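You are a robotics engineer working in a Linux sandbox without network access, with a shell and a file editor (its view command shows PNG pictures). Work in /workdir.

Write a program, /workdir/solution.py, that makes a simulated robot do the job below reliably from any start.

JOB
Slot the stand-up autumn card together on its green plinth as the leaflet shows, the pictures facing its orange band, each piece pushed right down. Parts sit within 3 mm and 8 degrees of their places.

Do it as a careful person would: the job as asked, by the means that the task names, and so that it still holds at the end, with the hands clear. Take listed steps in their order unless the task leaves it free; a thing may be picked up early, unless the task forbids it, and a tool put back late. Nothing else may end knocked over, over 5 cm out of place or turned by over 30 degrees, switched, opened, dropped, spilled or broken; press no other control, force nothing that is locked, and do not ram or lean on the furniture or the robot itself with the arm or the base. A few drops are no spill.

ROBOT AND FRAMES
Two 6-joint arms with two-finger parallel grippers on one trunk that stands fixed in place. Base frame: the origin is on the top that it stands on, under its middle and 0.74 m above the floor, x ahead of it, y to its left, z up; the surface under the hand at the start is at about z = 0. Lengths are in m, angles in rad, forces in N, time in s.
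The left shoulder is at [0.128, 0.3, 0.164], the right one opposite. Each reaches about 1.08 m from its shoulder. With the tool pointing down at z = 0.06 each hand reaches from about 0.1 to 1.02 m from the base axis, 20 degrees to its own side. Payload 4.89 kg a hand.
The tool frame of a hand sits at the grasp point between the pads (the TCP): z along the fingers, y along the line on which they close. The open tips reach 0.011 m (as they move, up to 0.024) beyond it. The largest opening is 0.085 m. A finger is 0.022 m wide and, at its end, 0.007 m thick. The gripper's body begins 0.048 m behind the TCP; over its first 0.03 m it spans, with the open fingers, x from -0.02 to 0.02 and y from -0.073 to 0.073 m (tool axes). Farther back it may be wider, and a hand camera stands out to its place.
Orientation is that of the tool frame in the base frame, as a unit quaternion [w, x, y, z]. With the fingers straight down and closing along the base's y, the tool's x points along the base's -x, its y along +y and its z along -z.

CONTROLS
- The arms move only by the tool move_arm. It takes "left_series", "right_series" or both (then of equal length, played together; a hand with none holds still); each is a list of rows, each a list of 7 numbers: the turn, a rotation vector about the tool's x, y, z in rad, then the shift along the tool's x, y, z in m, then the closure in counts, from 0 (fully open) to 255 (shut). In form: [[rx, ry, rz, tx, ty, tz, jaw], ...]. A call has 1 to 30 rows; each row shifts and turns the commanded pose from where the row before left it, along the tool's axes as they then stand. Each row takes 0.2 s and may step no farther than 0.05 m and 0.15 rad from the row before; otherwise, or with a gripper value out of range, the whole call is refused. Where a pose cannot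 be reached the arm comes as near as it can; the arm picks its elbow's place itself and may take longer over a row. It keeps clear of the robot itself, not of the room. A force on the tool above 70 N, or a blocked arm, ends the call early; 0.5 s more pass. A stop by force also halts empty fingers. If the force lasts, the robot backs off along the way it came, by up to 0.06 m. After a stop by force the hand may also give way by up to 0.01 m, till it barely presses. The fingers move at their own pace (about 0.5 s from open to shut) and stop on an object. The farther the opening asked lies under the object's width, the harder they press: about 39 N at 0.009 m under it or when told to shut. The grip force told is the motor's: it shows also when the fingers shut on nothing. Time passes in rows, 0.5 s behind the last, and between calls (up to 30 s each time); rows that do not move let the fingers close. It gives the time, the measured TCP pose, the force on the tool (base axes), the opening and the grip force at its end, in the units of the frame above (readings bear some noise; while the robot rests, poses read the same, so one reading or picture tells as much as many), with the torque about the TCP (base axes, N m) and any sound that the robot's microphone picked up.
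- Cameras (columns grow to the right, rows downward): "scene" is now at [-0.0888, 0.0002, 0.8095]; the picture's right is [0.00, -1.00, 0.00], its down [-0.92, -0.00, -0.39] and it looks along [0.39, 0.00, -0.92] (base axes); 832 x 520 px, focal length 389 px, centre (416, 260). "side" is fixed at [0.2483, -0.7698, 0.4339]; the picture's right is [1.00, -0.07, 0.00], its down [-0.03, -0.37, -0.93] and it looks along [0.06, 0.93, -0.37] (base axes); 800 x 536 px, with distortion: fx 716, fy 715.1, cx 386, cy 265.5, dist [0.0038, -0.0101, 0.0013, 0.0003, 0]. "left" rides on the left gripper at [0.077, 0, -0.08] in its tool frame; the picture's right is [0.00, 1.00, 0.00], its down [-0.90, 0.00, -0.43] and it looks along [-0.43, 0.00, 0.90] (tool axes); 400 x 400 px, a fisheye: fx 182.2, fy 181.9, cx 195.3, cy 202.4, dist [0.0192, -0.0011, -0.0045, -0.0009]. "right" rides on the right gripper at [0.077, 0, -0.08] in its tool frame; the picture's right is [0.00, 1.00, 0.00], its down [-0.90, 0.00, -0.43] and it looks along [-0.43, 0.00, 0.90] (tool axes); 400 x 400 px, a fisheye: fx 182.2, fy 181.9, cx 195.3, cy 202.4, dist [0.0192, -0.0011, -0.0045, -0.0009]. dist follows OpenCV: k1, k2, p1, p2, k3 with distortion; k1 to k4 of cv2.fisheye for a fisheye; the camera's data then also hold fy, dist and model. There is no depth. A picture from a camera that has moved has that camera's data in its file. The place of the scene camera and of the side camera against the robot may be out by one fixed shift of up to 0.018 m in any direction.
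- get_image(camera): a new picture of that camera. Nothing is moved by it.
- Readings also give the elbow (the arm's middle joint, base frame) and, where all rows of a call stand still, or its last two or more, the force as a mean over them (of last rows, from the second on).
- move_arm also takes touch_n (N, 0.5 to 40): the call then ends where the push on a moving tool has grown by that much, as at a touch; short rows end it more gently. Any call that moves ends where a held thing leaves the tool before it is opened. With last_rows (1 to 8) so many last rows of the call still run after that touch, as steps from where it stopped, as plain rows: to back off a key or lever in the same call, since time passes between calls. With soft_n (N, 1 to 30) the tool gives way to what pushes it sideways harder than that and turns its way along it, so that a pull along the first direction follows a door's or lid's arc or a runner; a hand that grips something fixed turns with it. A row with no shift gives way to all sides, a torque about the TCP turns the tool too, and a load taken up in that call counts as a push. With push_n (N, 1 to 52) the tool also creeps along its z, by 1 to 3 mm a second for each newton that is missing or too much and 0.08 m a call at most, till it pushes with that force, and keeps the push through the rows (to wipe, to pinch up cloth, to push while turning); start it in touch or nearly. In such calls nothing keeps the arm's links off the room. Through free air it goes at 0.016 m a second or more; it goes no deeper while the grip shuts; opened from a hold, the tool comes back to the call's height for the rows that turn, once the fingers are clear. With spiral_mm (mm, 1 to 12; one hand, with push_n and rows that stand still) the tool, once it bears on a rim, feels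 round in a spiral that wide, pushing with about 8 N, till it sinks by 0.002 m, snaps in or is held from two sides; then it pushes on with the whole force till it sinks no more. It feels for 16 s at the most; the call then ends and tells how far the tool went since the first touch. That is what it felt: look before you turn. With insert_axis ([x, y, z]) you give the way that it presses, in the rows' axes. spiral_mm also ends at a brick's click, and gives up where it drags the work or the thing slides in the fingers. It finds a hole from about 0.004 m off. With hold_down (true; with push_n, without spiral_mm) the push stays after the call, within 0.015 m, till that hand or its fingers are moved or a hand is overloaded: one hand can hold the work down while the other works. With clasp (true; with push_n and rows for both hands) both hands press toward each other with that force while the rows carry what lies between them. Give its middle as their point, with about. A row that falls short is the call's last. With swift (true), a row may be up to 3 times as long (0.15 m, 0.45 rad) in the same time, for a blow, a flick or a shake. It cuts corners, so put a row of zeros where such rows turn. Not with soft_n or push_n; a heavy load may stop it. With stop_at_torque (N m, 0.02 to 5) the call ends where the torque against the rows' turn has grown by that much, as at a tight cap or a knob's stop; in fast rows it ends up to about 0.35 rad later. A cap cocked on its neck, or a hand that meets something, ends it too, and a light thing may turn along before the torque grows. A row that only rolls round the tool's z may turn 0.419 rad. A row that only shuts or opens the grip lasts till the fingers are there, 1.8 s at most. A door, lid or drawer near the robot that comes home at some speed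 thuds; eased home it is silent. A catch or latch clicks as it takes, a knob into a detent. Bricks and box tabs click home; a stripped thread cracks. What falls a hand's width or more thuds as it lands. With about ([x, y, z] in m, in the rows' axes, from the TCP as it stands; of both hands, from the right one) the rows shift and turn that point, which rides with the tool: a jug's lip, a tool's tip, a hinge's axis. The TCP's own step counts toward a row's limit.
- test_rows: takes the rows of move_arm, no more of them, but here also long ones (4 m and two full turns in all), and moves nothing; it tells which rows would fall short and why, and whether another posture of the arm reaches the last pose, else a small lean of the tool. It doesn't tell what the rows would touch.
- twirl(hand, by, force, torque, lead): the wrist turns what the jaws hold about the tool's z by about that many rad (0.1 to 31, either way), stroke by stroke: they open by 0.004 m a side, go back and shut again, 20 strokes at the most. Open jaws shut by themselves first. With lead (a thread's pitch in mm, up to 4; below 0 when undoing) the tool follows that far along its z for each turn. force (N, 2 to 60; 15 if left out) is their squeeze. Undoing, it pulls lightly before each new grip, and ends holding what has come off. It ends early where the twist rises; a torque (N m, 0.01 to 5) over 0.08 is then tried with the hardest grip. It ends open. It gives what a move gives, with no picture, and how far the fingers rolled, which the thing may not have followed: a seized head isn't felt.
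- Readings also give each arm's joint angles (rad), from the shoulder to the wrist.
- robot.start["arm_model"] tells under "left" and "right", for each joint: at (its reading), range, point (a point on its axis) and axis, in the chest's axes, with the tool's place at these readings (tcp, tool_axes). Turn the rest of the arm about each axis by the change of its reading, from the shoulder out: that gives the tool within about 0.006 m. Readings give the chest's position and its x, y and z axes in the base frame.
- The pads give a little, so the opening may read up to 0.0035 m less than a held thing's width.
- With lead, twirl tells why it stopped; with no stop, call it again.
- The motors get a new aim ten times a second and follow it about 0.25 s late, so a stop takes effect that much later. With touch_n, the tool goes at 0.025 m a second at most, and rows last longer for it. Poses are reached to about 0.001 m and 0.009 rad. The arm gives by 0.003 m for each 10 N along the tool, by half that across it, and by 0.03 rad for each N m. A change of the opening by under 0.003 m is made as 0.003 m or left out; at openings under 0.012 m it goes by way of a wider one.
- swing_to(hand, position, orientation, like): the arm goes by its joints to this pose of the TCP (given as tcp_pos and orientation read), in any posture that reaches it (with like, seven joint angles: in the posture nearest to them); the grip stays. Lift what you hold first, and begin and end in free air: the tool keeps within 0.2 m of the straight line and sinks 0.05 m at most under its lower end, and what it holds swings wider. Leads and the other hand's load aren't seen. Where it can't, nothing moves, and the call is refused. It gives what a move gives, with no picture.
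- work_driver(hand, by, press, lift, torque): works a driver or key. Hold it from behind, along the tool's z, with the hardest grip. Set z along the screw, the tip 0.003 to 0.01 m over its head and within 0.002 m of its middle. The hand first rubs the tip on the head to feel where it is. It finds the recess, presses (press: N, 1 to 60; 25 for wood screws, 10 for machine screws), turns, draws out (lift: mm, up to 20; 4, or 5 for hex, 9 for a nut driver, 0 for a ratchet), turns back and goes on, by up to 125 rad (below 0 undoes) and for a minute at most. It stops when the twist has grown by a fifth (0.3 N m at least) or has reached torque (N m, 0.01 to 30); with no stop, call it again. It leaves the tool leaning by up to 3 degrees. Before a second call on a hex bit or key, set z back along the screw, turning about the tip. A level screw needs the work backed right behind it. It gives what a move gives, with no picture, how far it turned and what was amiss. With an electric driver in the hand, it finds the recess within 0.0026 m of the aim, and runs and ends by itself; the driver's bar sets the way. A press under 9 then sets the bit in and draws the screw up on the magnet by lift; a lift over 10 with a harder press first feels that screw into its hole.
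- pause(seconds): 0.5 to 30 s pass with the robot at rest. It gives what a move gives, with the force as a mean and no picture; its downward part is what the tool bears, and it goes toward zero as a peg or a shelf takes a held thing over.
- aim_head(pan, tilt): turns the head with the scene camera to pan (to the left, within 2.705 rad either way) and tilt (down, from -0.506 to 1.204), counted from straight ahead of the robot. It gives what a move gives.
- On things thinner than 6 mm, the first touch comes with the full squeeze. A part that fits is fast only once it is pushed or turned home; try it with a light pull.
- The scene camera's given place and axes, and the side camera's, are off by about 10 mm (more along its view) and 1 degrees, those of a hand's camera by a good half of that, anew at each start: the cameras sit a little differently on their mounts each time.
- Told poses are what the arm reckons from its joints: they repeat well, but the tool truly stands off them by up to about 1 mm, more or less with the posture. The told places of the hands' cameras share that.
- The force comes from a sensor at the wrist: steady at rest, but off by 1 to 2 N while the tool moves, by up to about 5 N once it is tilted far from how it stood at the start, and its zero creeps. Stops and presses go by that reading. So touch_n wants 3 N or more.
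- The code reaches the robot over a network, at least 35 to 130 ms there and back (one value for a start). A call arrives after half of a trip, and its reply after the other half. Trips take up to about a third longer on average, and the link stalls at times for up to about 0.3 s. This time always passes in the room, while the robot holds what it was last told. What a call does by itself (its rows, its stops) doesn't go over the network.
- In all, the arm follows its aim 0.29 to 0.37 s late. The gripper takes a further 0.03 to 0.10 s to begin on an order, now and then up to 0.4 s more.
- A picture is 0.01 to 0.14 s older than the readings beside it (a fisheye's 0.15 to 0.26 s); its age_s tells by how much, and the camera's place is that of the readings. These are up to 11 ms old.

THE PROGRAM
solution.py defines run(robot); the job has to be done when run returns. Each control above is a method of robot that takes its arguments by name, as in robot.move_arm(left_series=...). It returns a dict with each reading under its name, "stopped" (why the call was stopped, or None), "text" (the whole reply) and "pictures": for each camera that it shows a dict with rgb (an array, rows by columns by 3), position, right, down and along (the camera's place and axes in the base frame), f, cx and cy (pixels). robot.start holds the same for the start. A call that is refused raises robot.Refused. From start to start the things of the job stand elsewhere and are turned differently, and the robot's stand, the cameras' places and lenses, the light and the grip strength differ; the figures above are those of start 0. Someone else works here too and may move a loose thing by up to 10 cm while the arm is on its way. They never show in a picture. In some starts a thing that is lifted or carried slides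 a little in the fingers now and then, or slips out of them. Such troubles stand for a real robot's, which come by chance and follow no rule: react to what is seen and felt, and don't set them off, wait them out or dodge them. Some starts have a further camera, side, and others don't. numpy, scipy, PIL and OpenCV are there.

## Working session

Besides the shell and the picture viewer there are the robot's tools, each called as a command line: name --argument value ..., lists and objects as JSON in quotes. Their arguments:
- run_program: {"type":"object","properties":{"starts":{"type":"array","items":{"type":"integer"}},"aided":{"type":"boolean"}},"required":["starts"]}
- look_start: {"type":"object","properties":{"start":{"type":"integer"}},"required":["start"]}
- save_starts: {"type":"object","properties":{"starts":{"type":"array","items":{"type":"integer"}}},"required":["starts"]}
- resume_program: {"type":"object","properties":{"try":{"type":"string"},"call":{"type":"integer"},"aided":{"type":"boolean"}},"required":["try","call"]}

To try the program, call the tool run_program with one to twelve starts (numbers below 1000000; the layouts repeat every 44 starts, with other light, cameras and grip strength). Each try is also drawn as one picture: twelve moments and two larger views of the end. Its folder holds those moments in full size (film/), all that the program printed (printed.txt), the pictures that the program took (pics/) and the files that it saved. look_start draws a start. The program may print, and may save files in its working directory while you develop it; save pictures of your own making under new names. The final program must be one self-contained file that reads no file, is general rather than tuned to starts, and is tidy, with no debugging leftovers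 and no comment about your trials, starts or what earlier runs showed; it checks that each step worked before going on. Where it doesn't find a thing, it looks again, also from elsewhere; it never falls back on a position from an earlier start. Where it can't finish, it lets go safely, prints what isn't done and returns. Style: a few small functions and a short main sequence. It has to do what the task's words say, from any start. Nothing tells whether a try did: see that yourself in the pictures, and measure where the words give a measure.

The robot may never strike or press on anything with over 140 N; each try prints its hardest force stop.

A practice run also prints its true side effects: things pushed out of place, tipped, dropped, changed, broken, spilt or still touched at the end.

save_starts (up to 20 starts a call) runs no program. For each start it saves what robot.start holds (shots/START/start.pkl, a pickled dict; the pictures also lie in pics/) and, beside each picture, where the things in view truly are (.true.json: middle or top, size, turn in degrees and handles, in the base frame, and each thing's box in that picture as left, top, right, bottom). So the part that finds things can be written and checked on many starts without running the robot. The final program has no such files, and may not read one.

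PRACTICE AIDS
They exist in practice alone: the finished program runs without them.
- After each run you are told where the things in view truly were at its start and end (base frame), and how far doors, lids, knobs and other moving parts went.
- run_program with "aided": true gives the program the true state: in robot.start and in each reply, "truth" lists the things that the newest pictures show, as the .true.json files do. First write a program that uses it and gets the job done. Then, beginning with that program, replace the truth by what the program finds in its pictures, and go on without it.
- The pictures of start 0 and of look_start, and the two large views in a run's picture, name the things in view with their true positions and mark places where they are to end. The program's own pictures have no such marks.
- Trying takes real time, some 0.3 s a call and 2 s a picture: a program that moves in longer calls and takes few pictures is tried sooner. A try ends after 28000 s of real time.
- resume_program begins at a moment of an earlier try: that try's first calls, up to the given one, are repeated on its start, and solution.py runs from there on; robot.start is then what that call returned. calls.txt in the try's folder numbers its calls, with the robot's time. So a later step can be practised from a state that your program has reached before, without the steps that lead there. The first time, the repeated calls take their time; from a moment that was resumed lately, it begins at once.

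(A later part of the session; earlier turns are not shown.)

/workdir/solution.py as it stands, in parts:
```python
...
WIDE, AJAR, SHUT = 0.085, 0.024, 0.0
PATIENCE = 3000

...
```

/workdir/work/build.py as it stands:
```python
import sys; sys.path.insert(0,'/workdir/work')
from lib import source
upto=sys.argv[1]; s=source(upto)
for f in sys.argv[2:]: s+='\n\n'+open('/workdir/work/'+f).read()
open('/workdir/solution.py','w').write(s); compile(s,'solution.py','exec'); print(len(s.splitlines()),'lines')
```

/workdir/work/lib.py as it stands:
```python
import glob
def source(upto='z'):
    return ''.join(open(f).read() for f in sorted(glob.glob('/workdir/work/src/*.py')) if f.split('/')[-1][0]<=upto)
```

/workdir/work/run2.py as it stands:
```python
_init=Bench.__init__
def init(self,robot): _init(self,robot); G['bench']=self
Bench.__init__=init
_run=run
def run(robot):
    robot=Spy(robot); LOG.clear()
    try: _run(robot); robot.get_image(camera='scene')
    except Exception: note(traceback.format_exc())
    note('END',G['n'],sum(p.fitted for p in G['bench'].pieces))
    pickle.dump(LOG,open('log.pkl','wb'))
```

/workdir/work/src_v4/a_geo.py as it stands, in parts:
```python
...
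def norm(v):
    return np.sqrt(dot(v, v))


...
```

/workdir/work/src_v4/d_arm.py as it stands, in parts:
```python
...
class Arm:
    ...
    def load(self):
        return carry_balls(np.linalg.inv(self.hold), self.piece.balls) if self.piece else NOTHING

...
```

View /workdir/runs/033_start105/film.png

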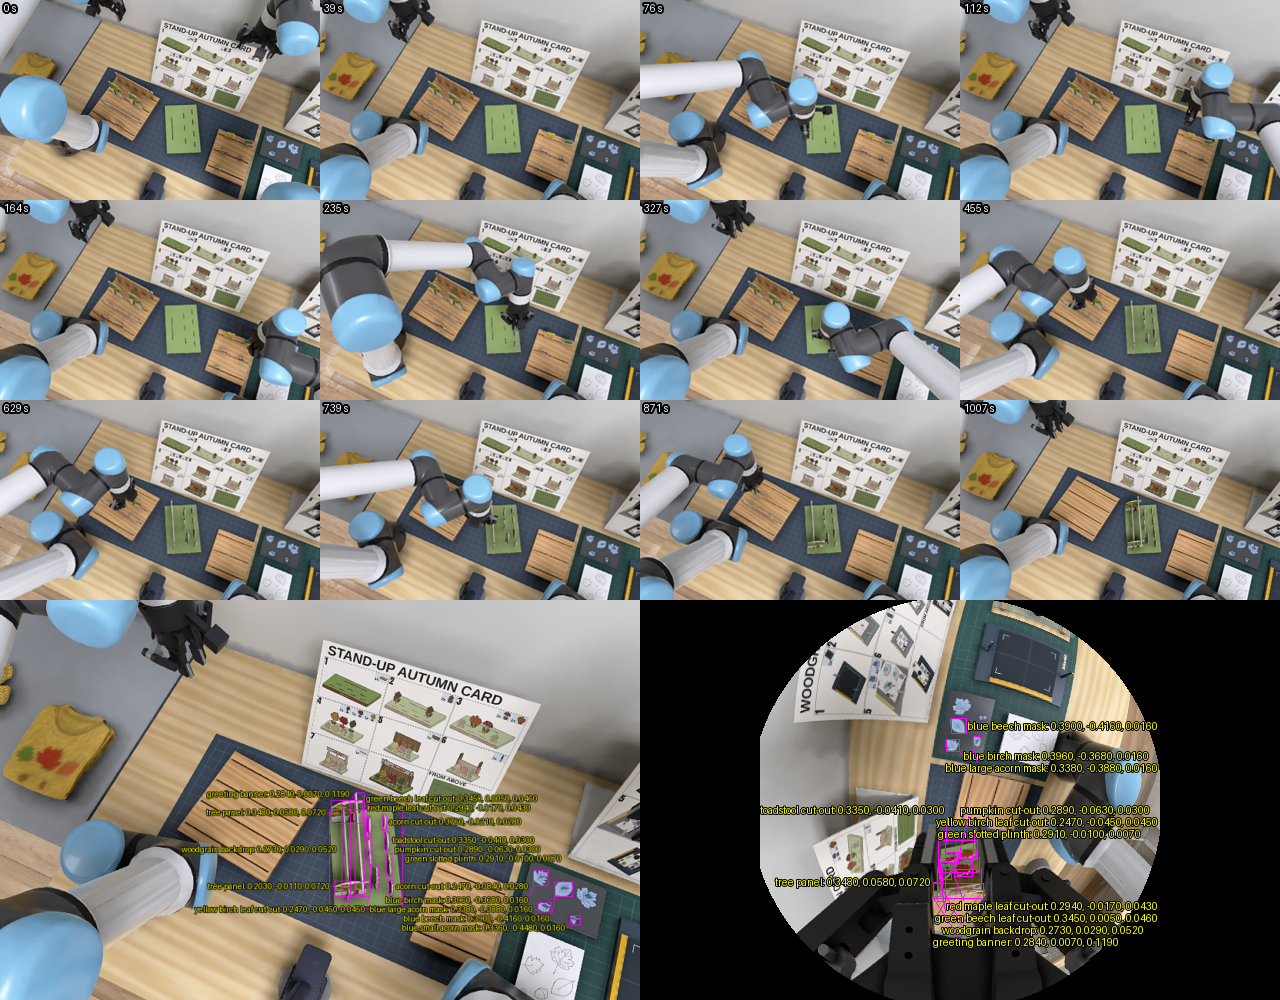

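```bash
cd /workdir/work; cat > meas.py <<'E'
import numpy as np,sys
# order: plinth birch maple beech acorn acorn pumpkin toadstool backdrop tree tree banner ; x y(mm) z yaw
NAMES='birch maple beech acorn acorn pumpkin toadstool backdrop tree tree banner'.split()
GOAL={'birch':(-55,-10,45,0),'maple':(0,-10,43,0),'beech':(55,-10,46,0),'acorn':(72,-47,28,0),'pumpkin':(-26,-47,30,0),'toadstool':(26,-47,30,0),'backdrop':(0,43,52,0),'tree':(80,37.5,72,90),'banner':(0,19,119,0)}
for line in open(sys.argv[1]):
    n,*v=line.split(); v=np.array(v,float).reshape(12,4); a=np.radians(v[0,3]); R=np.array([[np.cos(a),np.sin(a)],[-np.sin(a),np.cos(a)]]); out=[]; worst=0
    for nm,r in zip(NAMES,v[1:]):
        l=R@(r[:2]-v[0,:2]); g=np.array(GOAL[nm],float)
        if nm in('acorn','tree'): g[0]*=np.sign(l[0])
        d=np.r_[l-g[:2],r[2]-g[2]]; worst=max(worst,np.linalg.norm(d)); yaw=(r[3]-v[0,3]-g[3]+180)%360-180
        out.append('%s(%+.1f %+.1f %+.0f|%+.0f)'%(nm[:3],*d,yaw))
    print(n,'worst %.1f'%worst,' '.join(out))
E
cat > e033.txt <<'E'
100 278 -36 7 13 227 -58 45 13 280 -48 43 13 334 -33 46 13 359 -65 28 13 219 -98 28 13 263 -88 30 13 313 -76 30 13 269 6 52 13 348 19 72 103 192 -18 72 103 274 -17 119 13
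101 208 -8 7 -167 259 12 45 -167 205 4 43 -167 152 -10 46 -167 126 22 28 -167 268 54 28 -167 222 44 30 -167 172 32 30 -167 217 -50 52 -167 138 -63 72 -77 294 -27 72 -77 211 -27 119 -167
102 299 28 7 22 252 -2 45 22 303 16 43 22 353 39 46 23 251 -43 28 22 384 12 28 22 293 -26 30 22 342 -6 30 22 283 68 52 22 360 93 72 113 211 32 72 112 292 45 119 22
103 288 -81 7 -31 236 -62 45 -31 284 -90 43 -31 330 -117 46 -31 203 -85 28 -31 327 -159 28 -31 242 -109 30 -31 287 -135 30 -31 311 -44 52 -31 239 -8 72 59 377 -90 72 60 298 -65 119 -31
104 235 59 7 1 180 48 45 1 235 49 43 1 289 50 46 1 307 13 28 0 164 11 28 1 210 11 30 1 261 12 30 1 235 102 52 0 315 96 72 91 155 95 72 91 235 77 119 0
105 291 -10 7 26 247 -45 45 26 294 -17 43 26 345 5 46 26 376 -21 28 26 247 -84 28 26 289 -63 30 26 335 -41 30 26 273 29 52 26 348 58 72 117 203 -11 72 117 284 7 119 26
106 371 467 7 159 426 457 45 160 375 478 43 159 324 495 46 160 455 486 28 160 320 536 28 160 412 502 30 159 363 520 30 160 357 426 52 159 284 460 72 -111 434 403 72 -111 365 449 119 159
107 190 -67 7 160 245 -77 45 160 193 -56 43 160 141 -39 46 160 138 2 28 160 273 -48 28 160 230 -32 30 160 181 -14 30 160 175 -108 52 160 253 -130 72 -110 102 -76 72 -110 183 -85 119 160
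108 362 -33 7 155 416 -47 45 154 366 -24 43 155 317 -1 46 155 447 -21 28 154 316 40 28 155 406 -1 30 155 358 21 30 155 344 -72 52 155 274 -33 72 -115 418 -101 72 -115 354 -50 119 155
109 335 -48 7 -117 349 7 45 -117 324 -42 43 -117 302 -92 46 -117 261 -91 28 -117 326 38 28 -117 305 -4 30 -117 282 -50 30 -117 374 -68 52 -117 333 -137 72 -27 405 6 72 -26 352 -57 119 -117
E
python meas.py e033.txt; grep -ho "OFF \(birch\|maple\|beech\|pumpkin\|toadstool\|acorn\).*tilt[0-9]*" ../runs/028_*/notes.txt | awk '{print $2,$NF}' | sort | uniq -c | sort -k2,2 -k3,3 | head -40
```

```text
100 worst 2.3 bir(+0.4 +0.0 +0|+0) map(-0.8 -2.1 +0|+0) bee(+0.2 +0.3 +0|+0) aco(+0.4 +0.5 +0|+0) aco(+0.6 -0.1 +0|+0) pum(-0.3 -0.3 +0|+0) toa(-0.9 +0.2 +0|+0) bac(+0.7 -0.1 +0|+0) tre(+0.6 +0.3 +0|+0) tre(+0.3 -0.6 +0|+0) ban(+0.4 +0.4 +0|+0)
101 worst 2.4 bir(+0.8 +2.0 +0|+0) map(+0.2 -2.4 +0|+0) bee(+0.0 -0.6 +0|+0) aco(+1.1 -0.7 +0|+0) aco(-0.4 +0.1 +0|+0) pum(+0.7 -0.5 +0|+0) toa(+0.1 -0.1 +0|+0) bac(+0.7 -0.1 +0|+0) tre(+0.6 +0.3 +0|+0) tre(+0.5 +0.4 +0|+0) ban(+1.4 +0.2 +0|+0)
102 worst 2.7 bir(+0.2 -0.2 +0|+0) map(-0.8 -2.6 +0|+0) bee(-0.8 -0.0 +0|+1) aco(+0.9 -0.8 +0|+0) aco(+0.8 +0.3 +0|+0) pum(+0.2 -0.8 +0|+0) toa(+1.1 -0.6 +0|+0) bac(+0.1 +0.1 +0|+0) tre(+0.9 -0.1 +0|+1) tre(-0.1 -0.8 +0|+0) ban(-0.1 -0.6 +0|+0)
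103 worst 1.6 bir(+0.6 -0.5 +0|+0) map(+1.2 +0.2 +0|+0) bee(-0.5 +0.8 +0|+0) aco(+1.2 -0.2 +0|+0) aco(+1.6 +0.2 +0|+0) pum(+1.0 -0.7 +0|+0) toa(+1.0 +0.2 +0|+0) bac(+0.7 +0.6 +0|+0) tre(+0.4 -0.2 +0|+0) tre(+0.9 +0.6 +0|+1) ban(+0.3 -0.1 +0|+0)
104 worst 2.0 bir(-0.2 -0.0 +0|+0) map(-0.2 +0.0 +0|+0) bee(-1.2 +0.1 +0|+0) aco(-0.8 -0.2 +0|-1) aco(+0.2 +0.2 +0|+0) pum(+0.2 -0.6 +0|+0) toa(-0.8 -0.4 +0|+0) bac(+0.8 -0.0 +0|-1) tre(+0.6 -1.9 +0|+0) tre(+0.6 -0.1 +0|+0) ban(+0.3 -1.0 +0|-1)
105 worst 2.4 bir(+0.1 -2.2 +0|+0) map(-0.4 +2.4 +0|+0) bee(+0.1 -0.2 +0|+0) aco(-0.4 -0.1 +0|+0) aco(+0.0 -0.2 +0|+0) pum(+1.0 +0.2 +0|+0) toa(-0.0 -0.2 +0|+0) bac(+0.9 -0.1 +0|+0) tre(+1.0 -1.4 +0|+1) tre(+0.5 +0.2 +0|+1) ban(+1.2 -0.7 +0|+0)
106 worst 1.8 bir(+0.1 -0.4 +0|+1) map(+0.2 -1.7 +0|+0) bee(-1.1 +0.7 +0|+1) aco(+0.4 -0.8 +0|+1) aco(+0.3 +0.9 +0|+1) pum(+0.3 -0.4 +0|+0) toa(+0.5 +0.4 +0|+1) bac(-1.6 +0.3 +0|+0) tre(-1.3 +0.2 +0|+0) tre(-1.8 -0.3 +0|+0) ban(-0.8 -0.0 +0|+0)
107 worst 1.7 bir(-0.1 +0.6 +0|+0) map(+0.9 -1.4 +0|+0) bee(+0.6 +0.4 +0|+0) aco(+0.5 -0.1 +0|+0) aco(+0.5 +0.8 +0|+0) pum(+0.4 +0.4 +0|+0) toa(+0.6 +0.3 +0|+0) bac(+0.1 +0.7 +0|+0) tre(-0.7 +0.2 +0|+0) tre(-0.4 +1.1 +0|+0) ban(+0.4 +0.3 +0|+0)
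108 worst 0.7 bir(+0.1 -0.1 +0|-1) map(+0.2 +0.2 +0|+0) bee(-0.7 +0.0 +0|+0) aco(+0.0 +0.2 +0|-1) aco(+0.5 +0.3 +0|+0) pum(-0.4 -0.6 +0|+0) toa(+0.4 -0.3 +0|+0) bac(-0.2 -0.0 +0|+0) tre(-0.2 -0.3 +0|+0) tre(+0.5 +0.5 +0|+0) ban(+0.1 -0.2 +0|+0)
109 worst 2.5 bir(-0.4 -2.5 +0|+0) map(-0.4 -2.5 +0|+0) bee(-0.8 +0.6 +0|+0) aco(-0.1 +0.6 +0|+0) aco(-0.5 -0.1 +0|+0) pum(+0.4 +0.3 +0|+0) toa(-0.2 +0.7 +0|+0) bac(+0.1 +0.8 +0|+0) tre(+0.2 +1.1 +0|+0) tre(+0.1 +0.4 +0|+1) ban(+0.3 +0.2 +0|+0)
      4 acorn tilt0
      3 beech tilt4
      5 birch tilt4
      1 maple tilt0
      2 maple tilt4
      2 pumpkin tilt0
      1 toadstool tilt0
```

```bash
cd /workdir/work; grep -H "SLIDE" ../runs/02[0-9]_*/notes.txt | cut -c9-80 | head -20; cat > t39.py <<'E'
import pickle,glob,numpy as np
N='acorn acorn pumpkin toadstool birch maple beech backdrop tree tree banner'.split()
for f in sorted(glob.glob('/workdir/runs/028_*/log.pkl')+glob.glob('/workdir/runs/027_*/log.pkl')):
    L=pickle.load(open(f,'rb')); out=[]
    for k in (4,5,6):
        seq=[]
        for l in L:
            if l['pieces'][k][0]==0 and l['truth']:
                t=[t for t in l['truth'] if N[k] in t['name'] and 'cut' in t['name']]
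                if t:
                    s=(sum(p[0]==0 for p in l['pieces']),t[0]['tilt'])
                    if not seq or seq[-1][1]!=s[1]: seq.append(s)
        out.append('%s %s'%(N[k],' '.join('%d:%d'%s for s in seq)))
    print(f[14:26],' | '.join(out))
E
python t39.py
```

```text
026_start1/notes.txt: 138.7 SLIDE 5.00 [120.   0.   0.]
026_start1/notes.txt: 562.2 SLIDE -3.53 [40.  0.  0.]
026_start18/notes.txt: 169.1 SLIDE 5.00 [40.  0.  0.]
026_start26/notes.txt: 146.2 SLIDE 5.00 [40.  0.  0.]
028_start18/notes.txt: 174.5 SLIDE 5.00 [40.  0.  0.]
028_start26/notes.txt: 151.8 SLIDE 5.00 [40.  0.  0.]
028_start18/ birch 5:0 | maple 6:0 | beech 7:2 9:3
028_start26/ birch 5:0 | maple 6:0 | beech 7:0
028_start29/ birch 5:0 | maple 6:0 | beech 7:0
028_start36/ birch 5:0 5:4 5:0 | maple 6:2 10:0 | beech 7:4
028_start38/ birch 5:3 9:4 | maple 6:4 | beech 7:4
028_start39/ birch 5:0 | maple 6:0 | beech 7:0
028_start40/ birch 5:0 | maple 6:0 | beech 7:0
028_start41/ birch 5:4 | maple 6:0 | beech 7:2 8:0
028_start42/ birch 5:0 | maple 6:0 | beech 7:0
028_start43/ birch 5:4 | maple 6:0 | beech 7:0
```

```bash
cd /workdir/work; python build.py z spy.py run2.py; sed -i 's/^PATIENCE = 3000/PATIENCE = 2200/' ../solution.py
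```

```text
1875 lines
```

run_program --starts '[132,133,134,135,136,137,138,139,140,141,142,143]' --aided true

```text
start 132: the program ran to its end; ended at 2221 s after 1160 calls; force stops 0; side effects: none; picture: runs/034_start132/film.png
truly, at the start (base frame, m): green slotted plinth middle [0.208, 0.008, 0.007], turned -22.0 degrees; yellow birch leaf cut-out middle [0.233, -0.177, 0.046], turned -67.0 degrees; red maple leaf cut-out middle [0.223, 0.211, 0.044], turned -71.0 degrees; green beech leaf cut-out middle [0.262, -0.247, 0.047], turned -67.0 degrees; acorn cut-out middle [0.104, -0.231, 0.029], turned -67.0 degrees; acorn cut-out middle [0.198, -0.274, 0.029], turned -67.0 degrees; pumpkin cut-out middle [0.194, 0.296, 0.031], turned -71.0 degrees; toadstool cut-out middle [0.168, -0.204, 0.031], turned -67.0 degrees; woodgrain backdrop middle [0.378, 0.313, 0.053], turned -71.0 degrees; tree panel middle [0.306, 0.346, 0.063], turned -71.0 degrees; tree panel middle [0.338, 0.252, 0.063], turned -71.0 degrees; greeting banner middle [0.265, 0.273, 0.02], turned -71.0 degrees; leaflet middle [0.56, -0.019, 0.133], turned -88.0 degrees; large slotted holder middle [0.293, 0.283, 0.008], turned -71.0 degrees
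truly, at the end (base frame, m): green slotted plinth middle [0.21, 0.008, 0.007], turned -22.0 degrees; yellow birch leaf cut-out middle [0.154, 0.017, 0.045], turned -22.0 degrees; red maple leaf cut-out middle [0.206, -0.002, 0.043], turned -22.0 degrees; green beech leaf cut-out middle [0.257, -0.022, 0.046], turned -23.0 degrees; acorn cut-out middle [0.126, -0.008, 0.028], turned -22.0 degrees; acorn cut-out middle [0.259, -0.063, 0.028], turned -23.0 degrees; pumpkin cut-out middle [0.168, -0.026, 0.03], turned -22.0 degrees; toadstool cut-out middle [0.216, -0.046, 0.03], turned -22.0 degrees; woodgrain backdrop middle [0.226, 0.044, 0.052], turned -22.0 degrees; tree panel middle [0.306, 0.346, 0.063], turned -71.0 degrees; tree panel middle [0.187, 0.148, 0.036], turned -118.0 degrees; greeting banner middle [0.264, 0.273, 0.02], turned -71.0 degrees; blue birch mask middle [0.396, -0.368, 0.016], turned -65.0 degrees; blue large acorn mask middle [0.338, -0.388, 0.016], turned -105.0 degrees; blue beech mask middle [0.39, -0.416, 0.016], turned -80.0 degrees; blue small acorn mask middle [0.336, -0.448, 0.016], turned -80.0 degrees
the left arm did not arrive: stopped in row 3 (left hand): the held thing left the tool; the commanded pose is now the measured one
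the left arm did not arrive: stopped in row 3 (left hand): the held thing left the tool; the commanded pose is now the measured one
there is no clear way for the right arm
the right arm did not arrive: stopped in row 3 (right hand): the held thing left the tool; the commanded pose is now the measured one
the job has taken too long
Not fitted: tree, tree, banner.

start 133: the program ran to its end; ended at 2215 s after 1168 calls; force stops 0; side effects: none; picture: runs/034_start133/film.png
truly, at the start (base frame, m): green slotted plinth middle [0.235, 0.352, 0.007], turned 93.0 degrees; yellow birch leaf cut-out middle [0.368, 0.159, 0.046], turned -87.0 degrees; red maple leaf cut-out middle [0.135, 0.629, 0.044], turned -113.0 degrees; green beech leaf cut-out middle [0.372, 0.083, 0.047], turned -87.0 degrees; acorn cut-out middle [0.228, 0.151, 0.029], turned -87.0 degrees; acorn cut-out middle [0.302, 0.079, 0.029], turned -87.0 degrees; pumpkin cut-out middle [0.17, 0.712, 0.031], turned -113.0 degrees; toadstool cut-out middle [0.298, 0.155, 0.031], turned -87.0 degrees; woodgrain backdrop middle [0.318, 0.599, 0.053], turned -113.0 degrees; tree panel middle [0.286, 0.673, 0.063], turned -113.0 degrees; tree panel middle [0.247, 0.581, 0.063], turned -113.0 degrees; greeting banner middle [0.207, 0.647, 0.02], turned -113.0 degrees; blue birch mask middle [0.446, -0.018, 0.016], turned -65.0 degrees; blue large acorn mask middle [0.388, -0.038, 0.016], turned -105.0 degrees; blue beech mask middle [0.44, -0.066, 0.016], turned -80.0 degrees; black mask tile middle [0.42, -0.07, 0.004], turned -90.0 degrees
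truly, at the end (base frame, m): green slotted plinth middle [0.275, 0.386, 0.007], turned 91.0 degrees; yellow birch leaf cut-out middle [0.288, 0.331, 0.045], turned 91.0 degrees; red maple leaf cut-out middle [0.287, 0.386, 0.043], turned 91.0 degrees; green beech leaf cut-out middle [0.283, 0.442, 0.046], turned 91.0 degrees; acorn cut-out middle [0.323, 0.315, 0.028], turned 91.0 degrees; acorn cut-out middle [0.32, 0.46, 0.028], turned 91.0 degrees; pumpkin cut-out middle [0.322, 0.361, 0.03], turned 91.0 degrees; toadstool cut-out middle [0.321, 0.413, 0.03], turned 91.0 degrees; woodgrain backdrop middle [0.061, 0.251, 0.002], turned 168.0 degrees; tree panel middle [0.228, 0.143, 0.063], turned -87.0 degrees; tree panel middle [0.248, 0.587, 0.063], turned -112.0 degrees; greeting banner middle [0.209, 0.651, 0.02], turned -112.0 degrees; small slotted holder middle [0.299, 0.119, 0.008], turned -87.0 degrees
the plinth is not where it was
there is no clear way for the right arm
the backdrop was not found
the job has taken too long
there is no clear way for the right arm
Not fitted: backdrop, tree, tree, banner.

start 134: the program ran to its end; ended at 689 s after 399 calls; force stops 0; side effects: none; picture: runs/034_start134/film.png
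truly, at the start (base frame, m): green slotted plinth middle [0.332, -0.052, 0.007], turned -172.0 degrees; yellow birch leaf cut-out middle [0.362, -0.236, 0.046], turned -84.0 degrees; red maple leaf cut-out middle [0.094, 0.161, 0.044], turned -90.0 degrees; green beech leaf cut-out middle [0.37, -0.311, 0.047], turned -84.0 degrees; acorn cut-out middle [0.223, -0.25, 0.029], turned -84.0 degrees; acorn cut-out middle [0.3, -0.319, 0.029], turned -84.0 degrees; pumpkin cut-out middle [0.093, 0.251, 0.031], turned -90.0 degrees; toadstool cut-out middle [0.292, -0.243, 0.031], turned -84.0 degrees; woodgrain backdrop middle [0.273, 0.208, 0.053], turned -90.0 degrees; tree panel middle [0.215, 0.263, 0.063], turned -90.0 degrees; tree panel middle [0.215, 0.163, 0.063], turned -90.0 degrees; greeting banner middle [0.153, 0.207, 0.02], turned -90.0 degrees; leaflet middle [0.609, -0.024, 0.133], turned -91.0 degrees; blue birch mask middle [0.446, -0.418, 0.016], turned -65.0 degrees; small slotted holder middle [0.296, -0.279, 0.008], turned -84.0 degrees; blue large acorn mask middle [0.388, -0.438, 0.016], turned -105.0 degrees
truly, at the end (base frame, m): green slotted plinth middle [0.333, -0.051, 0.007], turned -172.0 degrees; yellow birch leaf cut-out middle [0.386, -0.036, 0.045], turned -172.0 degrees; red maple leaf cut-out middle [0.332, -0.041, 0.043], turned -172.0 degrees; green beech leaf cut-out middle [0.277, -0.049, 0.046], turned -172.0 degrees; acorn cut-out middle [0.398, 0.005, 0.028], turned -172.0 degrees; acorn cut-out middle [0.254, -0.015, 0.028], turned -172.0 degrees; pumpkin cut-out middle [0.353, -0.001, 0.03], turned -172.0 degrees; toadstool cut-out middle [0.3, -0.008, 0.03], turned -172.0 degrees; woodgrain backdrop middle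 [0.339, -0.094, 0.052], turned -172.0 degrees; tree panel middle [0.259, -0.1, 0.072], turned -82.0 degrees; tree panel middle [0.417, -0.077, 0.072], turned -82.0 degrees; greeting banner middle [0.335, -0.071, 0.119], turned -172.0 degrees; blue large acorn mask middle [0.388, -0.438, 0.016], turned -105.0 degrees; blue birch mask middle [0.446, -0.418, 0.016], turned -65.0 degrees; blue beech mask middle [0.44, -0.466, 0.016], turned -80.0 degrees; small slotted holder middle [0.294, -0.279, 0.008], turned -84.0 degrees
The card stands on its plinth.

start 135: the program ran to its end; ended at 674 s after 406 calls; force stops 0; side effects: none; picture: runs/034_start135/film.png
truly, at the start (base frame, m): green slotted plinth middle [0.22, -0.027, 0.007], turned -39.0 degrees; yellow birch leaf cut-out middle [0.435, -0.255, 0.046], turned -103.0 degrees; red maple leaf cut-out middle [0.227, 0.235, 0.044], turned -105.0 degrees; green beech leaf cut-out middle [0.419, -0.329, 0.047], turned -103.0 degrees; acorn cut-out middle [0.299, -0.224, 0.029], turned -103.0 degrees; acorn cut-out middle [0.35, -0.314, 0.029], turned -103.0 degrees; pumpkin cut-out middle [0.251, 0.322, 0.031], turned -105.0 degrees; toadstool cut-out middle [0.367, -0.24, 0.031], turned -103.0 degrees; woodgrain backdrop middle [0.413, 0.231, 0.053], turned -105.0 degrees; tree panel middle [0.371, 0.3, 0.063], turned -105.0 degrees; tree panel middle [0.345, 0.203, 0.063], turned -105.0 degrees; greeting banner middle [0.297, 0.263, 0.02], turned -105.0 degrees; leaflet middle [0.613, -0.043, 0.133], turned -91.0 degrees; small slotted holder middle [0.359, -0.275, 0.008], turned -103.0 degrees; large slotted holder middle [0.326, 0.255, 0.008], turned -105.0 degrees
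truly, at the end (base frame, m): green slotted plinth middle [0.222, -0.028, 0.007], turned -39.0 degrees; yellow birch leaf cut-out middle [0.172, -0.002, 0.045], turned -39.0 degrees; red maple leaf cut-out middle [0.216, -0.036, 0.043], turned -40.0 degrees; green beech leaf cut-out middle [0.256, -0.072, 0.046], turned -39.0 degrees; acorn cut-out middle [0.249, -0.11, 0.028], turned -40.0 degrees; acorn cut-out middle [0.137, -0.018, 0.028], turned -40.0 degrees; pumpkin cut-out middle [0.172, -0.048, 0.03], turned -39.0 degrees; toadstool cut-out middle [0.212, -0.08, 0.03], turned -40.0 degrees; woodgrain backdrop middle [0.25, 0.005, 0.052], turned -39.0 degrees; tree panel middle [0.309, -0.049, 0.072], turned 52.0 degrees; tree panel middle [0.185, 0.052, 0.072], turned 52.0 degrees; greeting banner middle [0.236, -0.014, 0.119], turned -39.0 degrees; blue large acorn mask middle [0.388, -0.438, 0.016], turned -105.0 degrees; blue birch mask middle [0.446, -0.418, 0.016], turned -65.0 degrees; small slotted holder middle [0.357, -0.274, 0.008], turned -103.0 degrees; blue beech mask middle [0.44, -0.466, 0.016], turned -80.0 degrees
The card stands on its plinth.

start 136: the program ran to its end; ended at 615 s after 387 calls; force stops 0; side effects: none; picture: runs/034_start136/film.png
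truly, at the start (base frame, m): green slotted plinth middle [0.182, 0.036, 0.007], turned -10.0 degrees; yellow birch leaf cut-out middle [0.266, -0.121, 0.046], turned -67.0 degrees; red maple leaf cut-out middle [0.25, 0.262, 0.044], turned -67.0 degrees; green beech leaf cut-out middle [0.295, -0.191, 0.047], turned -67.0 degrees; acorn cut-out middle [0.137, -0.177, 0.029], turned -67.0 degrees; acorn cut-out middle [0.231, -0.219, 0.029], turned -67.0 degrees; pumpkin cut-out middle [0.215, 0.345, 0.031], turned -67.0 degrees; toadstool cut-out middle [0.201, -0.149, 0.031], turned -67.0 degrees; woodgrain backdrop middle [0.399, 0.373, 0.053], turned -67.0 degrees; tree panel middle [0.324, 0.401, 0.063], turned -67.0 degrees; tree panel middle [0.362, 0.309, 0.063], turned -67.0 degrees; greeting banner middle [0.288, 0.326, 0.02], turned -67.0 degrees; leaflet middle [0.478, -0.043, 0.133], turned -94.0 degrees; large slotted holder middle [0.316, 0.338, 0.008], turned -67.0 degrees
truly, at the end (base frame, m): green slotted plinth middle [0.183, 0.036, 0.007], turned -11.0 degrees; yellow birch leaf cut-out middle [0.127, 0.036, 0.045], turned -11.0 degrees; red maple leaf cut-out middle [0.181, 0.026, 0.043], turned -11.0 degrees; green beech leaf cut-out middle [0.234, 0.013, 0.046], turned -11.0 degrees; acorn cut-out middle [0.245, -0.024, 0.028], turned -11.0 degrees; acorn cut-out middle [0.104, 0.003, 0.028], turned -11.0 degrees; pumpkin cut-out middle [0.148, -0.006, 0.03], turned -11.0 degrees; toadstool cut-out middle [0.199, -0.015, 0.03], turned -11.0 degrees; woodgrain backdrop middle [0.191, 0.078, 0.052], turned -11.0 degrees; tree panel middle [0.269, 0.057, 0.072], turned 79.0 degrees; tree panel middle [0.112, 0.087, 0.072], turned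 79.0 degrees; greeting banner middle [0.187, 0.054, 0.119], turned -11.0 degrees; blue large acorn mask middle [0.388, -0.338, 0.016], turned -105.0 degrees; blue small acorn mask middle [0.386, -0.398, 0.016], turned -80.0 degrees; blue beech mask middle [0.44, -0.366, 0.016], turned -80.0 degrees; stamped card panel middle [0.26, -0.37, 0.024], turned -90.0 degrees
The card stands on its plinth.

start 137: the program ran to its end; ended at 631 s after 393 calls; force stops 0; side effects: none; picture: runs/034_start137/film.png
truly, at the start (base frame, m): green slotted plinth middle [0.395, -0.043, 0.007], turned 107.0 degrees; yellow birch leaf cut-out middle [0.402, -0.248, 0.046], turned -97.0 degrees; red maple leaf cut-out middle [0.186, 0.172, 0.044], turned -79.0 degrees; green beech leaf cut-out middle [0.393, -0.323, 0.047], turned -97.0 degrees; acorn cut-out middle [0.263, -0.231, 0.029], turned -97.0 degrees; acorn cut-out middle [0.323, -0.315, 0.029], turned -97.0 degrees; pumpkin cut-out middle [0.169, 0.26, 0.031], turned -79.0 degrees; toadstool cut-out middle [0.332, -0.24, 0.031], turned -97.0 degrees; woodgrain backdrop middle [0.354, 0.252, 0.053], turned -79.0 degrees; tree panel middle [0.286, 0.294, 0.063], turned -79.0 degrees; tree panel middle [0.306, 0.196, 0.063], turned -79.0 degrees; greeting banner middle [0.236, 0.228, 0.02], turned -79.0 degrees; leaflet middle [0.609, -0.047, 0.133], turned -90.0 degrees; blue birch mask middle [0.446, -0.418, 0.016], turned -65.0 degrees; blue beech mask middle [0.44, -0.466, 0.016], turned -80.0 degrees; blue large acorn mask middle [0.388, -0.438, 0.016], turned -105.0 degrees
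truly, at the end (base frame, m): green slotted plinth middle [0.395, -0.042, 0.007], turned 107.0 degrees; yellow birch leaf cut-out middle [0.419, -0.093, 0.045], turned 107.0 degrees; red maple leaf cut-out middle [0.406, -0.038, 0.043], turned 107.0 degrees; green beech leaf cut-out middle [0.388, 0.013, 0.046], turned 107.0 degrees; acorn cut-out middle [0.461, -0.096, 0.028], turned 108.0 degrees; acorn cut-out middle [0.418, 0.041, 0.028], turned 107.0 degrees; pumpkin cut-out middle [0.448, -0.052, 0.03], turned 107.0 degrees; toadstool cut-out middle [0.432, -0.004, 0.03], turned 107.0 degrees; woodgrain backdrop middle [0.354, -0.054, 0.052], turned 107.0 degrees; tree panel middle [0.335, 0.024, 0.072], turned -163.0 degrees; tree panel middle [0.382, -0.129, 0.072], turned -162.0 degrees; greeting banner middle [0.376, -0.047, 0.119], turned 107.0 degrees; blue large acorn mask middle [0.388, -0.438, 0.016], turned -105.0 degrees; blue birch mask middle [0.446, -0.418, 0.016], turned -65.0 degrees; small slotted holder middle [0.328, -0.275, 0.008], turned -97.0 degrees; blue beech mask middle [0.44, -0.466, 0.016], turned -80.0 degrees
The card stands on its plinth.

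start 138: the program ran to its end; ended at 1354 s after 840 calls; force stops 0; side effects: none; picture: runs/034_start138/film.png
truly, at the start (base frame, m): green slotted plinth middle [0.312, 0.058, 0.007], turned 41.0 degrees; yellow birch leaf cut-out middle [0.438, -0.132, 0.046], turned -81.0 degrees; red maple leaf cut-out middle [0.243, 0.281, 0.044], turned -86.0 degrees; green beech leaf cut-out middle [0.45, -0.207, 0.047], turned -81.0 degrees; acorn cut-out middle [0.3, -0.154, 0.029], turned -81.0 degrees; acorn cut-out middle [0.381, -0.218, 0.029], turned -81.0 degrees; pumpkin cut-out middle [0.237, 0.371, 0.031], turned -86.0 degrees; toadstool cut-out middle [0.369, -0.143, 0.031], turned -81.0 degrees; woodgrain backdrop middle [0.419, 0.339, 0.053], turned -86.0 degrees; tree panel middle [0.357, 0.39, 0.063], turned -86.0 degrees; tree panel middle [0.365, 0.29, 0.063], turned -86.0 degrees; greeting banner middle [0.3, 0.33, 0.02], turned -86.0 degrees; leaflet middle [0.603, 0.039, 0.133], turned -94.0 degrees; large slotted holder middle [0.33, 0.332, 0.008], turned -86.0 degrees; small slotted holder middle [0.375, -0.178, 0.008], turned -81.0 degrees; blue birch mask middle [0.446, -0.318, 0.016], turned -65.0 degrees
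truly, at the end (base frame, m): green slotted plinth middle [0.313, 0.057, 0.007], turned 41.0 degrees; yellow birch leaf cut-out middle [0.278, 0.013, 0.045], turned 41.0 degrees; red maple leaf cut-out middle [0.32, 0.05, 0.043], turned 40.0 degrees; green beech leaf cut-out middle [0.362, 0.086, 0.046], turned 41.0 degrees; acorn cut-out middle [0.29, -0.025, 0.028], turned 41.0 degrees; acorn cut-out middle [0.398, 0.069, 0.028], turned 41.0 degrees; pumpkin cut-out middle [0.325, 0.005, 0.03], turned 41.0 degrees; toadstool cut-out middle [0.364, 0.039, 0.03], turned 41.0 degrees; woodgrain backdrop middle [0.285, 0.09, 0.052], turned 41.0 degrees; tree panel middle [0.35, 0.139, 0.072], turned 131.0 degrees; tree panel middle [0.229, 0.034, 0.072], turned 131.0 degrees; greeting banner middle [0.301, 0.072, 0.119], turned 41.0 degrees; blue large acorn mask middle [0.388, -0.338, 0.016], turned -105.0 degrees; blue small acorn mask middle [0.386, -0.398, 0.016], turned -80.0 degrees; blue beech mask middle [0.44, -0.366, 0.016], turned -80.0 degrees; blue birch mask middle [0.446, -0.318, 0.016], turned -65.0 degrees
the left arm did not arrive: stopped in row 3 (left hand): the held thing left the tool; the commanded pose is now the measured one
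the left arm did not arrive: stopped in row 6 (left hand): the held thing left the tool; the commanded pose is now the measured one
the left arm did not arrive: stopped in row 6 (left hand): the held thing left the tool; the commanded pose is now the measured one
the tree is not in the left hand
The card stands on its plinth.

start 139: the program ran to its end; ended at 722 s after 438 calls; force stops 0; side effects: none; picture: runs/034_start139/film.png
truly, at the start (base frame, m): green slotted plinth middle [0.237, -0.044, 0.007], turned 169.0 degrees; yellow birch leaf cut-out middle [0.287, -0.262, 0.046], turned -87.0 degrees; red maple leaf cut-out middle [0.213, 0.194, 0.044], turned -74.0 degrees; green beech leaf cut-out middle [0.291, -0.338, 0.047], turned -87.0 degrees; acorn cut-out middle [0.148, -0.269, 0.029], turned -87.0 degrees; acorn cut-out middle [0.221, -0.342, 0.029], turned -87.0 degrees; pumpkin cut-out middle [0.189, 0.28, 0.031], turned -74.0 degrees; toadstool cut-out middle [0.218, -0.266, 0.031], turned -87.0 degrees; woodgrain backdrop middle [0.374, 0.285, 0.053], turned -74.0 degrees; tree panel middle [0.303, 0.323, 0.063], turned -74.0 degrees; tree panel middle [0.33, 0.227, 0.063], turned -74.0 degrees; greeting banner middle [0.259, 0.253, 0.02], turned -74.0 degrees; leaflet middle [0.58, -0.127, 0.133], turned -100.0 degrees; large slotted holder middle [0.287, 0.261, 0.008], turned -74.0 degrees; blue birch mask middle [0.446, -0.418, 0.016], turned -65.0 degrees
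truly, at the end (base frame, m): green slotted plinth middle [0.237, -0.044, 0.007], turned 170.0 degrees; yellow birch leaf cut-out middle [0.293, -0.041, 0.045], turned 170.0 degrees; red maple leaf cut-out middle [0.239, -0.034, 0.043], turned 169.0 degrees; green beech leaf cut-out middle [0.185, -0.024, 0.046], turned 170.0 degrees; acorn cut-out middle [0.316, -0.01, 0.028], turned 170.0 degrees; acorn cut-out middle [0.174, 0.015, 0.028], turned 170.0 degrees; pumpkin cut-out middle [0.271, -0.002, 0.03], turned 170.0 degrees; toadstool cut-out middle [0.219, 0.007, 0.03], turned 170.0 degrees; woodgrain backdrop middle [0.229, -0.086, 0.052], turned 170.0 degrees; tree panel middle [0.151, -0.067, 0.072], turned -101.0 degrees; tree panel middle [0.309, -0.095, 0.072], turned -101.0 degrees; greeting banner middle [0.234, -0.063, 0.119], turned 170.0 degrees; blue large acorn mask middle [0.388, -0.438, 0.016], turned -105.0 degrees; blue birch mask middle [0.446, -0.418, 0.016], turned -65.0 degrees; blue beech mask middle [0.44, -0.466, 0.016], turned -80.0 degrees; blue small acorn mask middle [0.386, -0.498, 0.016], turned -80.0 degrees
the plinth is not where it was
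The card stands on its plinth.

start 140: the program ran to its end; ended at 612 s after 391 calls; force stops 0; side effects: none; picture: runs/034_start140/film.png
truly, at the start (base frame, m): green slotted plinth middle [0.34, 0.484, 0.007], turned 3.0 degrees; yellow birch leaf cut-out middle [0.339, 0.305, 0.046], turned -73.0 degrees; red maple leaf cut-out middle [0.094, 0.72, 0.044], turned -111.0 degrees; green beech leaf cut-out middle [0.361, 0.233, 0.047], turned -73.0 degrees; acorn cut-out middle [0.205, 0.264, 0.029], turned -73.0 degrees; acorn cut-out middle [0.295, 0.212, 0.029], turned -73.0 degrees; pumpkin cut-out middle [0.127, 0.804, 0.031], turned -111.0 degrees; toadstool cut-out middle [0.272, 0.284, 0.031], turned -73.0 degrees; woodgrain backdrop middle [0.278, 0.696, 0.053], turned -111.0 degrees; tree panel middle [0.244, 0.769, 0.063], turned -111.0 degrees; tree panel middle [0.208, 0.676, 0.063], turned -111.0 degrees; greeting banner middle [0.166, 0.74, 0.02], turned -111.0 degrees; blue birch mask middle [0.446, 0.082, 0.016], turned -65.0 degrees; blue beech mask middle [0.44, 0.034, 0.016], turned -80.0 degrees; blue large acorn mask middle [0.388, 0.062, 0.016], turned -105.0 degrees; blue maple mask middle [0.442, -0.014, 0.016], turned -110.0 degrees
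truly, at the end (base frame, m): green slotted plinth middle [0.342, 0.486, 0.007], turned 4.0 degrees; yellow birch leaf cut-out middle [0.289, 0.472, 0.045], turned 4.0 degrees; red maple leaf cut-out middle [0.343, 0.475, 0.043], turned 4.0 degrees; green beech leaf cut-out middle [0.398, 0.479, 0.046], turned 5.0 degrees; acorn cut-out middle [0.274, 0.434, 0.028], turned 4.0 degrees; acorn cut-out middle [0.418, 0.444, 0.028], turned 4.0 degrees; pumpkin cut-out middle [0.32, 0.437, 0.03], turned 4.0 degrees; toadstool cut-out middle [0.372, 0.441, 0.03], turned 4.0 degrees; woodgrain backdrop middle [0.34, 0.529, 0.052], turned 4.0 degrees; tree panel middle [0.26, 0.518, 0.072], turned 94.0 degrees; tree panel middle [0.42, 0.528, 0.072], turned 94.0 degrees; greeting banner middle [0.342, 0.505, 0.119], turned 4.0 degrees; leaflet middle [0.588, 0.39, 0.133], turned -87.0 degrees; woodgrain stamp bar middle [0.31, -0.33, 0.036], turned -90.0 degrees; stamp rest middle [0.31, -0.33, 0.01], turned -90.0 degrees; peg board middle [0.295, -0.455, 0.01], turned -90.0 degrees
The card stands on its plinth.

start 141: the program ran to its end; ended at 633 s after 395 calls; force stops 0; side effects: none; picture: runs/034_start141/film.png
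truly, at the start (base frame, m): green slotted plinth middle [0.235, -0.032, 0.007], turned 164.0 degrees; yellow birch leaf cut-out middle [0.346, -0.232, 0.046], turned -82.0 degrees; red maple leaf cut-out middle [0.246, 0.244, 0.044], turned -111.0 degrees; green beech leaf cut-out middle [0.356, -0.307, 0.047], turned -82.0 degrees; acorn cut-out middle [0.207, -0.251, 0.029], turned -82.0 degrees; acorn cut-out middle [0.287, -0.317, 0.029], turned -82.0 degrees; pumpkin cut-out middle [0.278, 0.328, 0.031], turned -111.0 degrees; toadstool cut-out middle [0.277, -0.242, 0.031], turned -82.0 degrees; woodgrain backdrop middle [0.43, 0.221, 0.053], turned -111.0 degrees; tree panel middle [0.396, 0.294, 0.063], turned -111.0 degrees; tree panel middle [0.359, 0.2, 0.063], turned -111.0 degrees; greeting banner middle [0.318, 0.264, 0.02], turned -111.0 degrees; leaflet middle [0.613, -0.137, 0.133], turned -89.0 degrees; small slotted holder middle [0.281, -0.278, 0.008], turned -82.0 degrees; large slotted holder middle [0.346, 0.253, 0.008], turned -111.0 degrees; blue birch mask middle [0.446, -0.418, 0.016], turned -65.0 degrees
truly, at the end (base frame, m): green slotted plinth middle [0.235, -0.031, 0.007], turned 164.0 degrees; yellow birch leaf cut-out middle [0.291, -0.037, 0.045], turned 164.0 degrees; red maple leaf cut-out middle [0.238, -0.02, 0.043], turned 164.0 degrees; green beech leaf cut-out middle [0.186, -0.005, 0.046], turned 164.0 degrees; acorn cut-out middle [0.317, -0.005, 0.028], turned 164.0 degrees; acorn cut-out middle [0.178, 0.033, 0.028], turned 164.0 degrees; pumpkin cut-out middle [0.273, 0.007, 0.03], turned 164.0 degrees; toadstool cut-out middle [0.222, 0.021, 0.03], turned 165.0 degrees; woodgrain backdrop middle [0.223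, -0.073, 0.052], turned 164.0 degrees; tree panel middle [0.147, -0.046, 0.072], turned -105.0 degrees; tree panel middle [0.301, -0.089, 0.072], turned -105.0 degrees; greeting banner middle [0.229, -0.05, 0.119], turned 164.0 degrees; blue large acorn mask middle [0.388, -0.438, 0.016], turned -105.0 degrees; blue birch mask middle [0.446, -0.418, 0.016], turned -65.0 degrees; large slotted holder middle [0.344, 0.254, 0.008], turned -111.0 degrees; blue beech mask middle [0.44, -0.466, 0.016], turned -80.0 degrees
The card stands on its plinth.

start 142: the program ran to its end; ended at 658 s after 392 calls; force stops 0; side effects: none; picture: runs/034_start142/film.png
truly, at the start (base frame, m): green slotted plinth middle [0.228, 0.015, 0.007], turned 179.0 degrees; yellow birch leaf cut-out middle [0.228, -0.155, 0.046], turned -56.0 degrees; red maple leaf cut-out middle [0.155, 0.239, 0.044], turned -105.0 degrees; green beech leaf cut-out middle [0.271, -0.218, 0.047], turned -56.0 degrees; acorn cut-out middle [0.112, -0.234, 0.029], turned -56.0 degrees; acorn cut-out middle [0.213, -0.258, 0.029], turned -56.0 degrees; pumpkin cut-out middle [0.179, 0.326, 0.031], turned -105.0 degrees; toadstool cut-out middle [0.17, -0.195, 0.031], turned -56.0 degrees; woodgrain backdrop middle [0.341, 0.235, 0.053], turned -105.0 degrees; tree panel middle [0.299, 0.304, 0.063], turned -105.0 degrees; tree panel middle [0.273, 0.208, 0.063], turned -105.0 degrees; greeting banner middle [0.225, 0.267, 0.02], turned -105.0 degrees; leaflet middle [0.559, 0.066, 0.133], turned -75.0 degrees; large slotted holder middle [0.254, 0.259, 0.008], turned -105.0 degrees; folded yellow t-shirt middle [0.307, 0.685, 0.031], turned -89.0 degrees; folded yellow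 t-shirt middle [0.31, 0.689, 0.01], turned -91.0 degrees
truly, at the end (base frame, m): green slotted plinth middle [0.229, 0.015, 0.007], turned 179.0 degrees; yellow birch leaf cut-out middle [0.284, 0.023, 0.045], turned 178.0 degrees; red maple leaf cut-out middle [0.23, 0.024, 0.043], turned 178.0 degrees; green beech leaf cut-out middle [0.175, 0.026, 0.046], turned 179.0 degrees; acorn cut-out middle [0.159, 0.063, 0.028], turned 179.0 degrees; acorn cut-out middle [0.302, 0.06, 0.028], turned 178.0 degrees; pumpkin cut-out middle [0.257, 0.061, 0.03], turned 179.0 degrees; toadstool cut-out middle [0.204, 0.062, 0.03], turned 179.0 degrees; woodgrain backdrop middle [0.229, -0.028, 0.052], turned 179.0 degrees; tree panel middle [0.148, -0.021, 0.072], turned -91.0 degrees; tree panel middle [0.308, -0.025, 0.072], turned -91.0 degrees; greeting banner middle [0.229, -0.004, 0.119], turned 179.0 degrees; blue large acorn mask middle [0.388, -0.438, 0.016], turned -105.0 degrees; blue birch mask middle [0.446, -0.418, 0.016], turned -65.0 degrees; blue beech mask middle [0.44, -0.466, 0.016], turned -80.0 degrees; blue small acorn mask middle [0.386, -0.498, 0.016], turned -80.0 degrees
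The card stands on its plinth.

start 143: the program ran to its end; ended at 698 s after 412 calls; force stops 0; side effects: none; picture: runs/034_start143/film.png
truly, at the start (base frame, m): green slotted plinth middle [0.216, -0.106, 0.007], turned 179.0 degrees; yellow birch leaf cut-out middle [0.372, -0.273, 0.046], turned -91.0 degrees; red maple leaf cut-out middle [0.085, 0.146, 0.044], turned -98.0 degrees; green beech leaf cut-out middle [0.37, -0.348, 0.047], turned -91.0 degrees; acorn cut-out middle [0.232, -0.27, 0.029], turned -91.0 degrees; acorn cut-out middle [0.3, -0.347, 0.029], turned -91.0 degrees; pumpkin cut-out middle [0.099, 0.235, 0.031], turned -98.0 degrees; toadstool cut-out middle [0.302, -0.271, 0.031], turned -91.0 degrees; woodgrain backdrop middle [0.27, 0.164, 0.053], turned -98.0 degrees; tree panel middle [0.221, 0.227, 0.063], turned -98.0 degrees; tree panel middle [0.206, 0.129, 0.063], turned -98.0 degrees; greeting banner middle [0.151, 0.182, 0.02], turned -98.0 degrees; leaflet middle [0.557, -0.142, 0.133], turned -75.0 degrees; small slotted holder middle [0.301, -0.307, 0.008], turned -91.0 degrees; blue birch mask middle [0.446, -0.468, 0.016], turned -65.0 degrees; blue large acorn mask middle [0.388, -0.488, 0.016], turned -105.0 degrees
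truly, at the end (base frame, m): green slotted plinth middle [0.218, -0.105, 0.007], turned 178.0 degrees; yellow birch leaf cut-out middle [0.273, -0.097, 0.045], turned 178.0 degrees; red maple leaf cut-out middle [0.219, -0.095, 0.043], turned 178.0 degrees; green beech leaf cut-out middle [0.163, -0.096, 0.046], turned 178.0 degrees; acorn cut-out middle [0.291, -0.061, 0.028], turned 178.0 degrees; acorn cut-out middle [0.148, -0.056, 0.028], turned 178.0 degrees; pumpkin cut-out middle [0.245, -0.059, 0.03], turned 178.0 degrees; toadstool cut-out middle [0.193, -0.057, 0.03], turned 178.0 degrees; woodgrain backdrop middle [0.217, -0.148, 0.052], turned 178.0 degrees; tree panel middle [0.137, -0.14, 0.072], turned -91.0 degrees; tree panel middle [0.297, -0.145, 0.072], turned -91.0 degrees; greeting banner middle [0.217, -0.124, 0.119], turned 178.0 degrees; small slotted holder middle [0.302, -0.307, 0.008], turned -91.0 degrees; blue birch mask middle [0.446, -0.468, 0.016], turned -65.0 degrees; blue large acorn mask middle [0.388, -0.488, 0.016], turned -105.0 degrees; leaflet middle [0.557, -0.142, 0.133], turned -75.0 degrees
The card stands on its plinth.
```

```bash
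cd /workdir/runs; grep -v "  see\|  lower\|  check\|HELD\|  shows\|  calib\|OFF\|  lean" 034_start133/notes.txt | cut -c1-150 | head -90
```

```text
 145.0 SLIDE 5.00 [120.   0.   0.]
 209.1 PLAN acorn left 5.00 0.00
 246.0 PLAN acorn left 4.52 -0.15
 277.1 PLAN pumpkin left 5.00 0.00
 308.4 PLAN toadstool left 5.00 0.00
 340.2 PLAN birch left 5.00 0.00
 370.8 PLAN maple left 5.00 0.15
 402.1 PLAN beech left 5.00 0.30
 435.9 PLAN backdrop left 4.25 0.60
 466.1 PLAN tree left -1.93 0.15
 473.8 MOVED plinth (0.234, 0.353, 93.0) -> (0.273, 0.386, 91.0)
 473.8 MOVED large holder (0.236, 0.634, -113.0) -> (0.237, 0.64, -111.0)
 486.0 MOVED plinth (0.273, 0.386, 91.0) -> (0.275, 0.386, 91.0)
 523.3   again tree 77.46 59.02
 523.3 PLAN tree left 4.39 0.30
 608.0   again tree 77.82 60.60
 608.0 PLAN tree left 3.56 0.45
 633.0   again tree 78.10 60.84
 695.5   again tree 78.11 61.15
 695.5 PLAN tree left 5.00 0.00
 712.9   again tree 77.53 59.41
 732.6 TROUBLE 497 the plinth is not where it was
 858.9 FOUND backdrop 5.66 44.28 [242.4 449.2  90.5] [51.9 87.7]
 858.9 TROUBLE 572 there is no clear way for the right arm
1008.5 FOUND backdrop 90.53 44.28 [196.8 273.3  13.8] [11.8 78.4]
1008.5   place table [186.7 226.2   3.2]
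1008.5 SLIDE -5.72 False
1049.2   again tree 74.32 58.99
1049.2 PLAN backdrop left -76.27 0.60
1049.2 PINCH backdrop -inf None
1049.2 DRAG backdrop right [-55.   0.   0.]
1144.8 FOUND backdrop 2.84 44.28 [285.1 112.1  62.1] [ 32.8 111.2]
1246.5 FOUND backdrop 5.48 44.28 [143.8 313.1  80.9] [126.9  77.3]
1306.0 FOUND backdrop 58.99 44.28 [142.5 273.2  10.6] [ 4.5 89.2]
1306.0   place table [131.8 225.1   9.7]
1306.0 PLAN backdrop left -207.24 0.60
1306.0 PINCH backdrop -inf None
1306.0 DRAG backdrop right [-73.9 -30.6   0. ]
1417.5 FOUND backdrop 2.15 44.28 [ 54.4 263.6  74. ] [ 42.7 112.4]
1496.9 FOUND backdrop 31.25 44.28 [347.7 105.3  13. ] [ 2.  91.7]
1572.0 FOUND backdrop 8.83 44.28 [ 80.9 494.4 100.9] [92.7 77.2]
1656.6 FOUND backdrop 11.90 44.28 [252.9 119.1  14.2] [ 0.6 89.7]
1730.7 FOUND backdrop 8.93 44.28 [-63.4 158.3  39.6] [ 56.1 146.1]
1730.7 TROUBLE 954 the backdrop was not found
1871.6 FOUND backdrop 5.54 35.42 [  2.1 399.6  94.7] [80. 55.]
1949.2 FOUND backdrop 26.97 35.42 [343.2 120.   14.9] [ 0.4 89.8]
2014.2 FOUND backdrop 39.02 35.42 [ 83.9 251.9   1.4] [ 0.8 90.8]
2073.6 FOUND backdrop 2.12 35.42 [118.1 282.5  67.6] [42.2 96. ]
2146.3 FOUND backdrop 6.53 35.42 [-44.5 174.8   4.8] [ 9.4 99.4]
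2146.3   place table [ 73.1 203.8   1.5]
2146.3 SLIDE -5.98 False
2146.3 PLAN backdrop left -282.66 0.60
2146.3 PINCH backdrop -inf None
2146.3 DRAG backdrop right [-30.   0.   0.]
2208.1 TROUBLE 1162 the job has taken too long
2214.2 TROUBLE 1167 there is no clear way for the right arm
2214.2 END 1168 7
```

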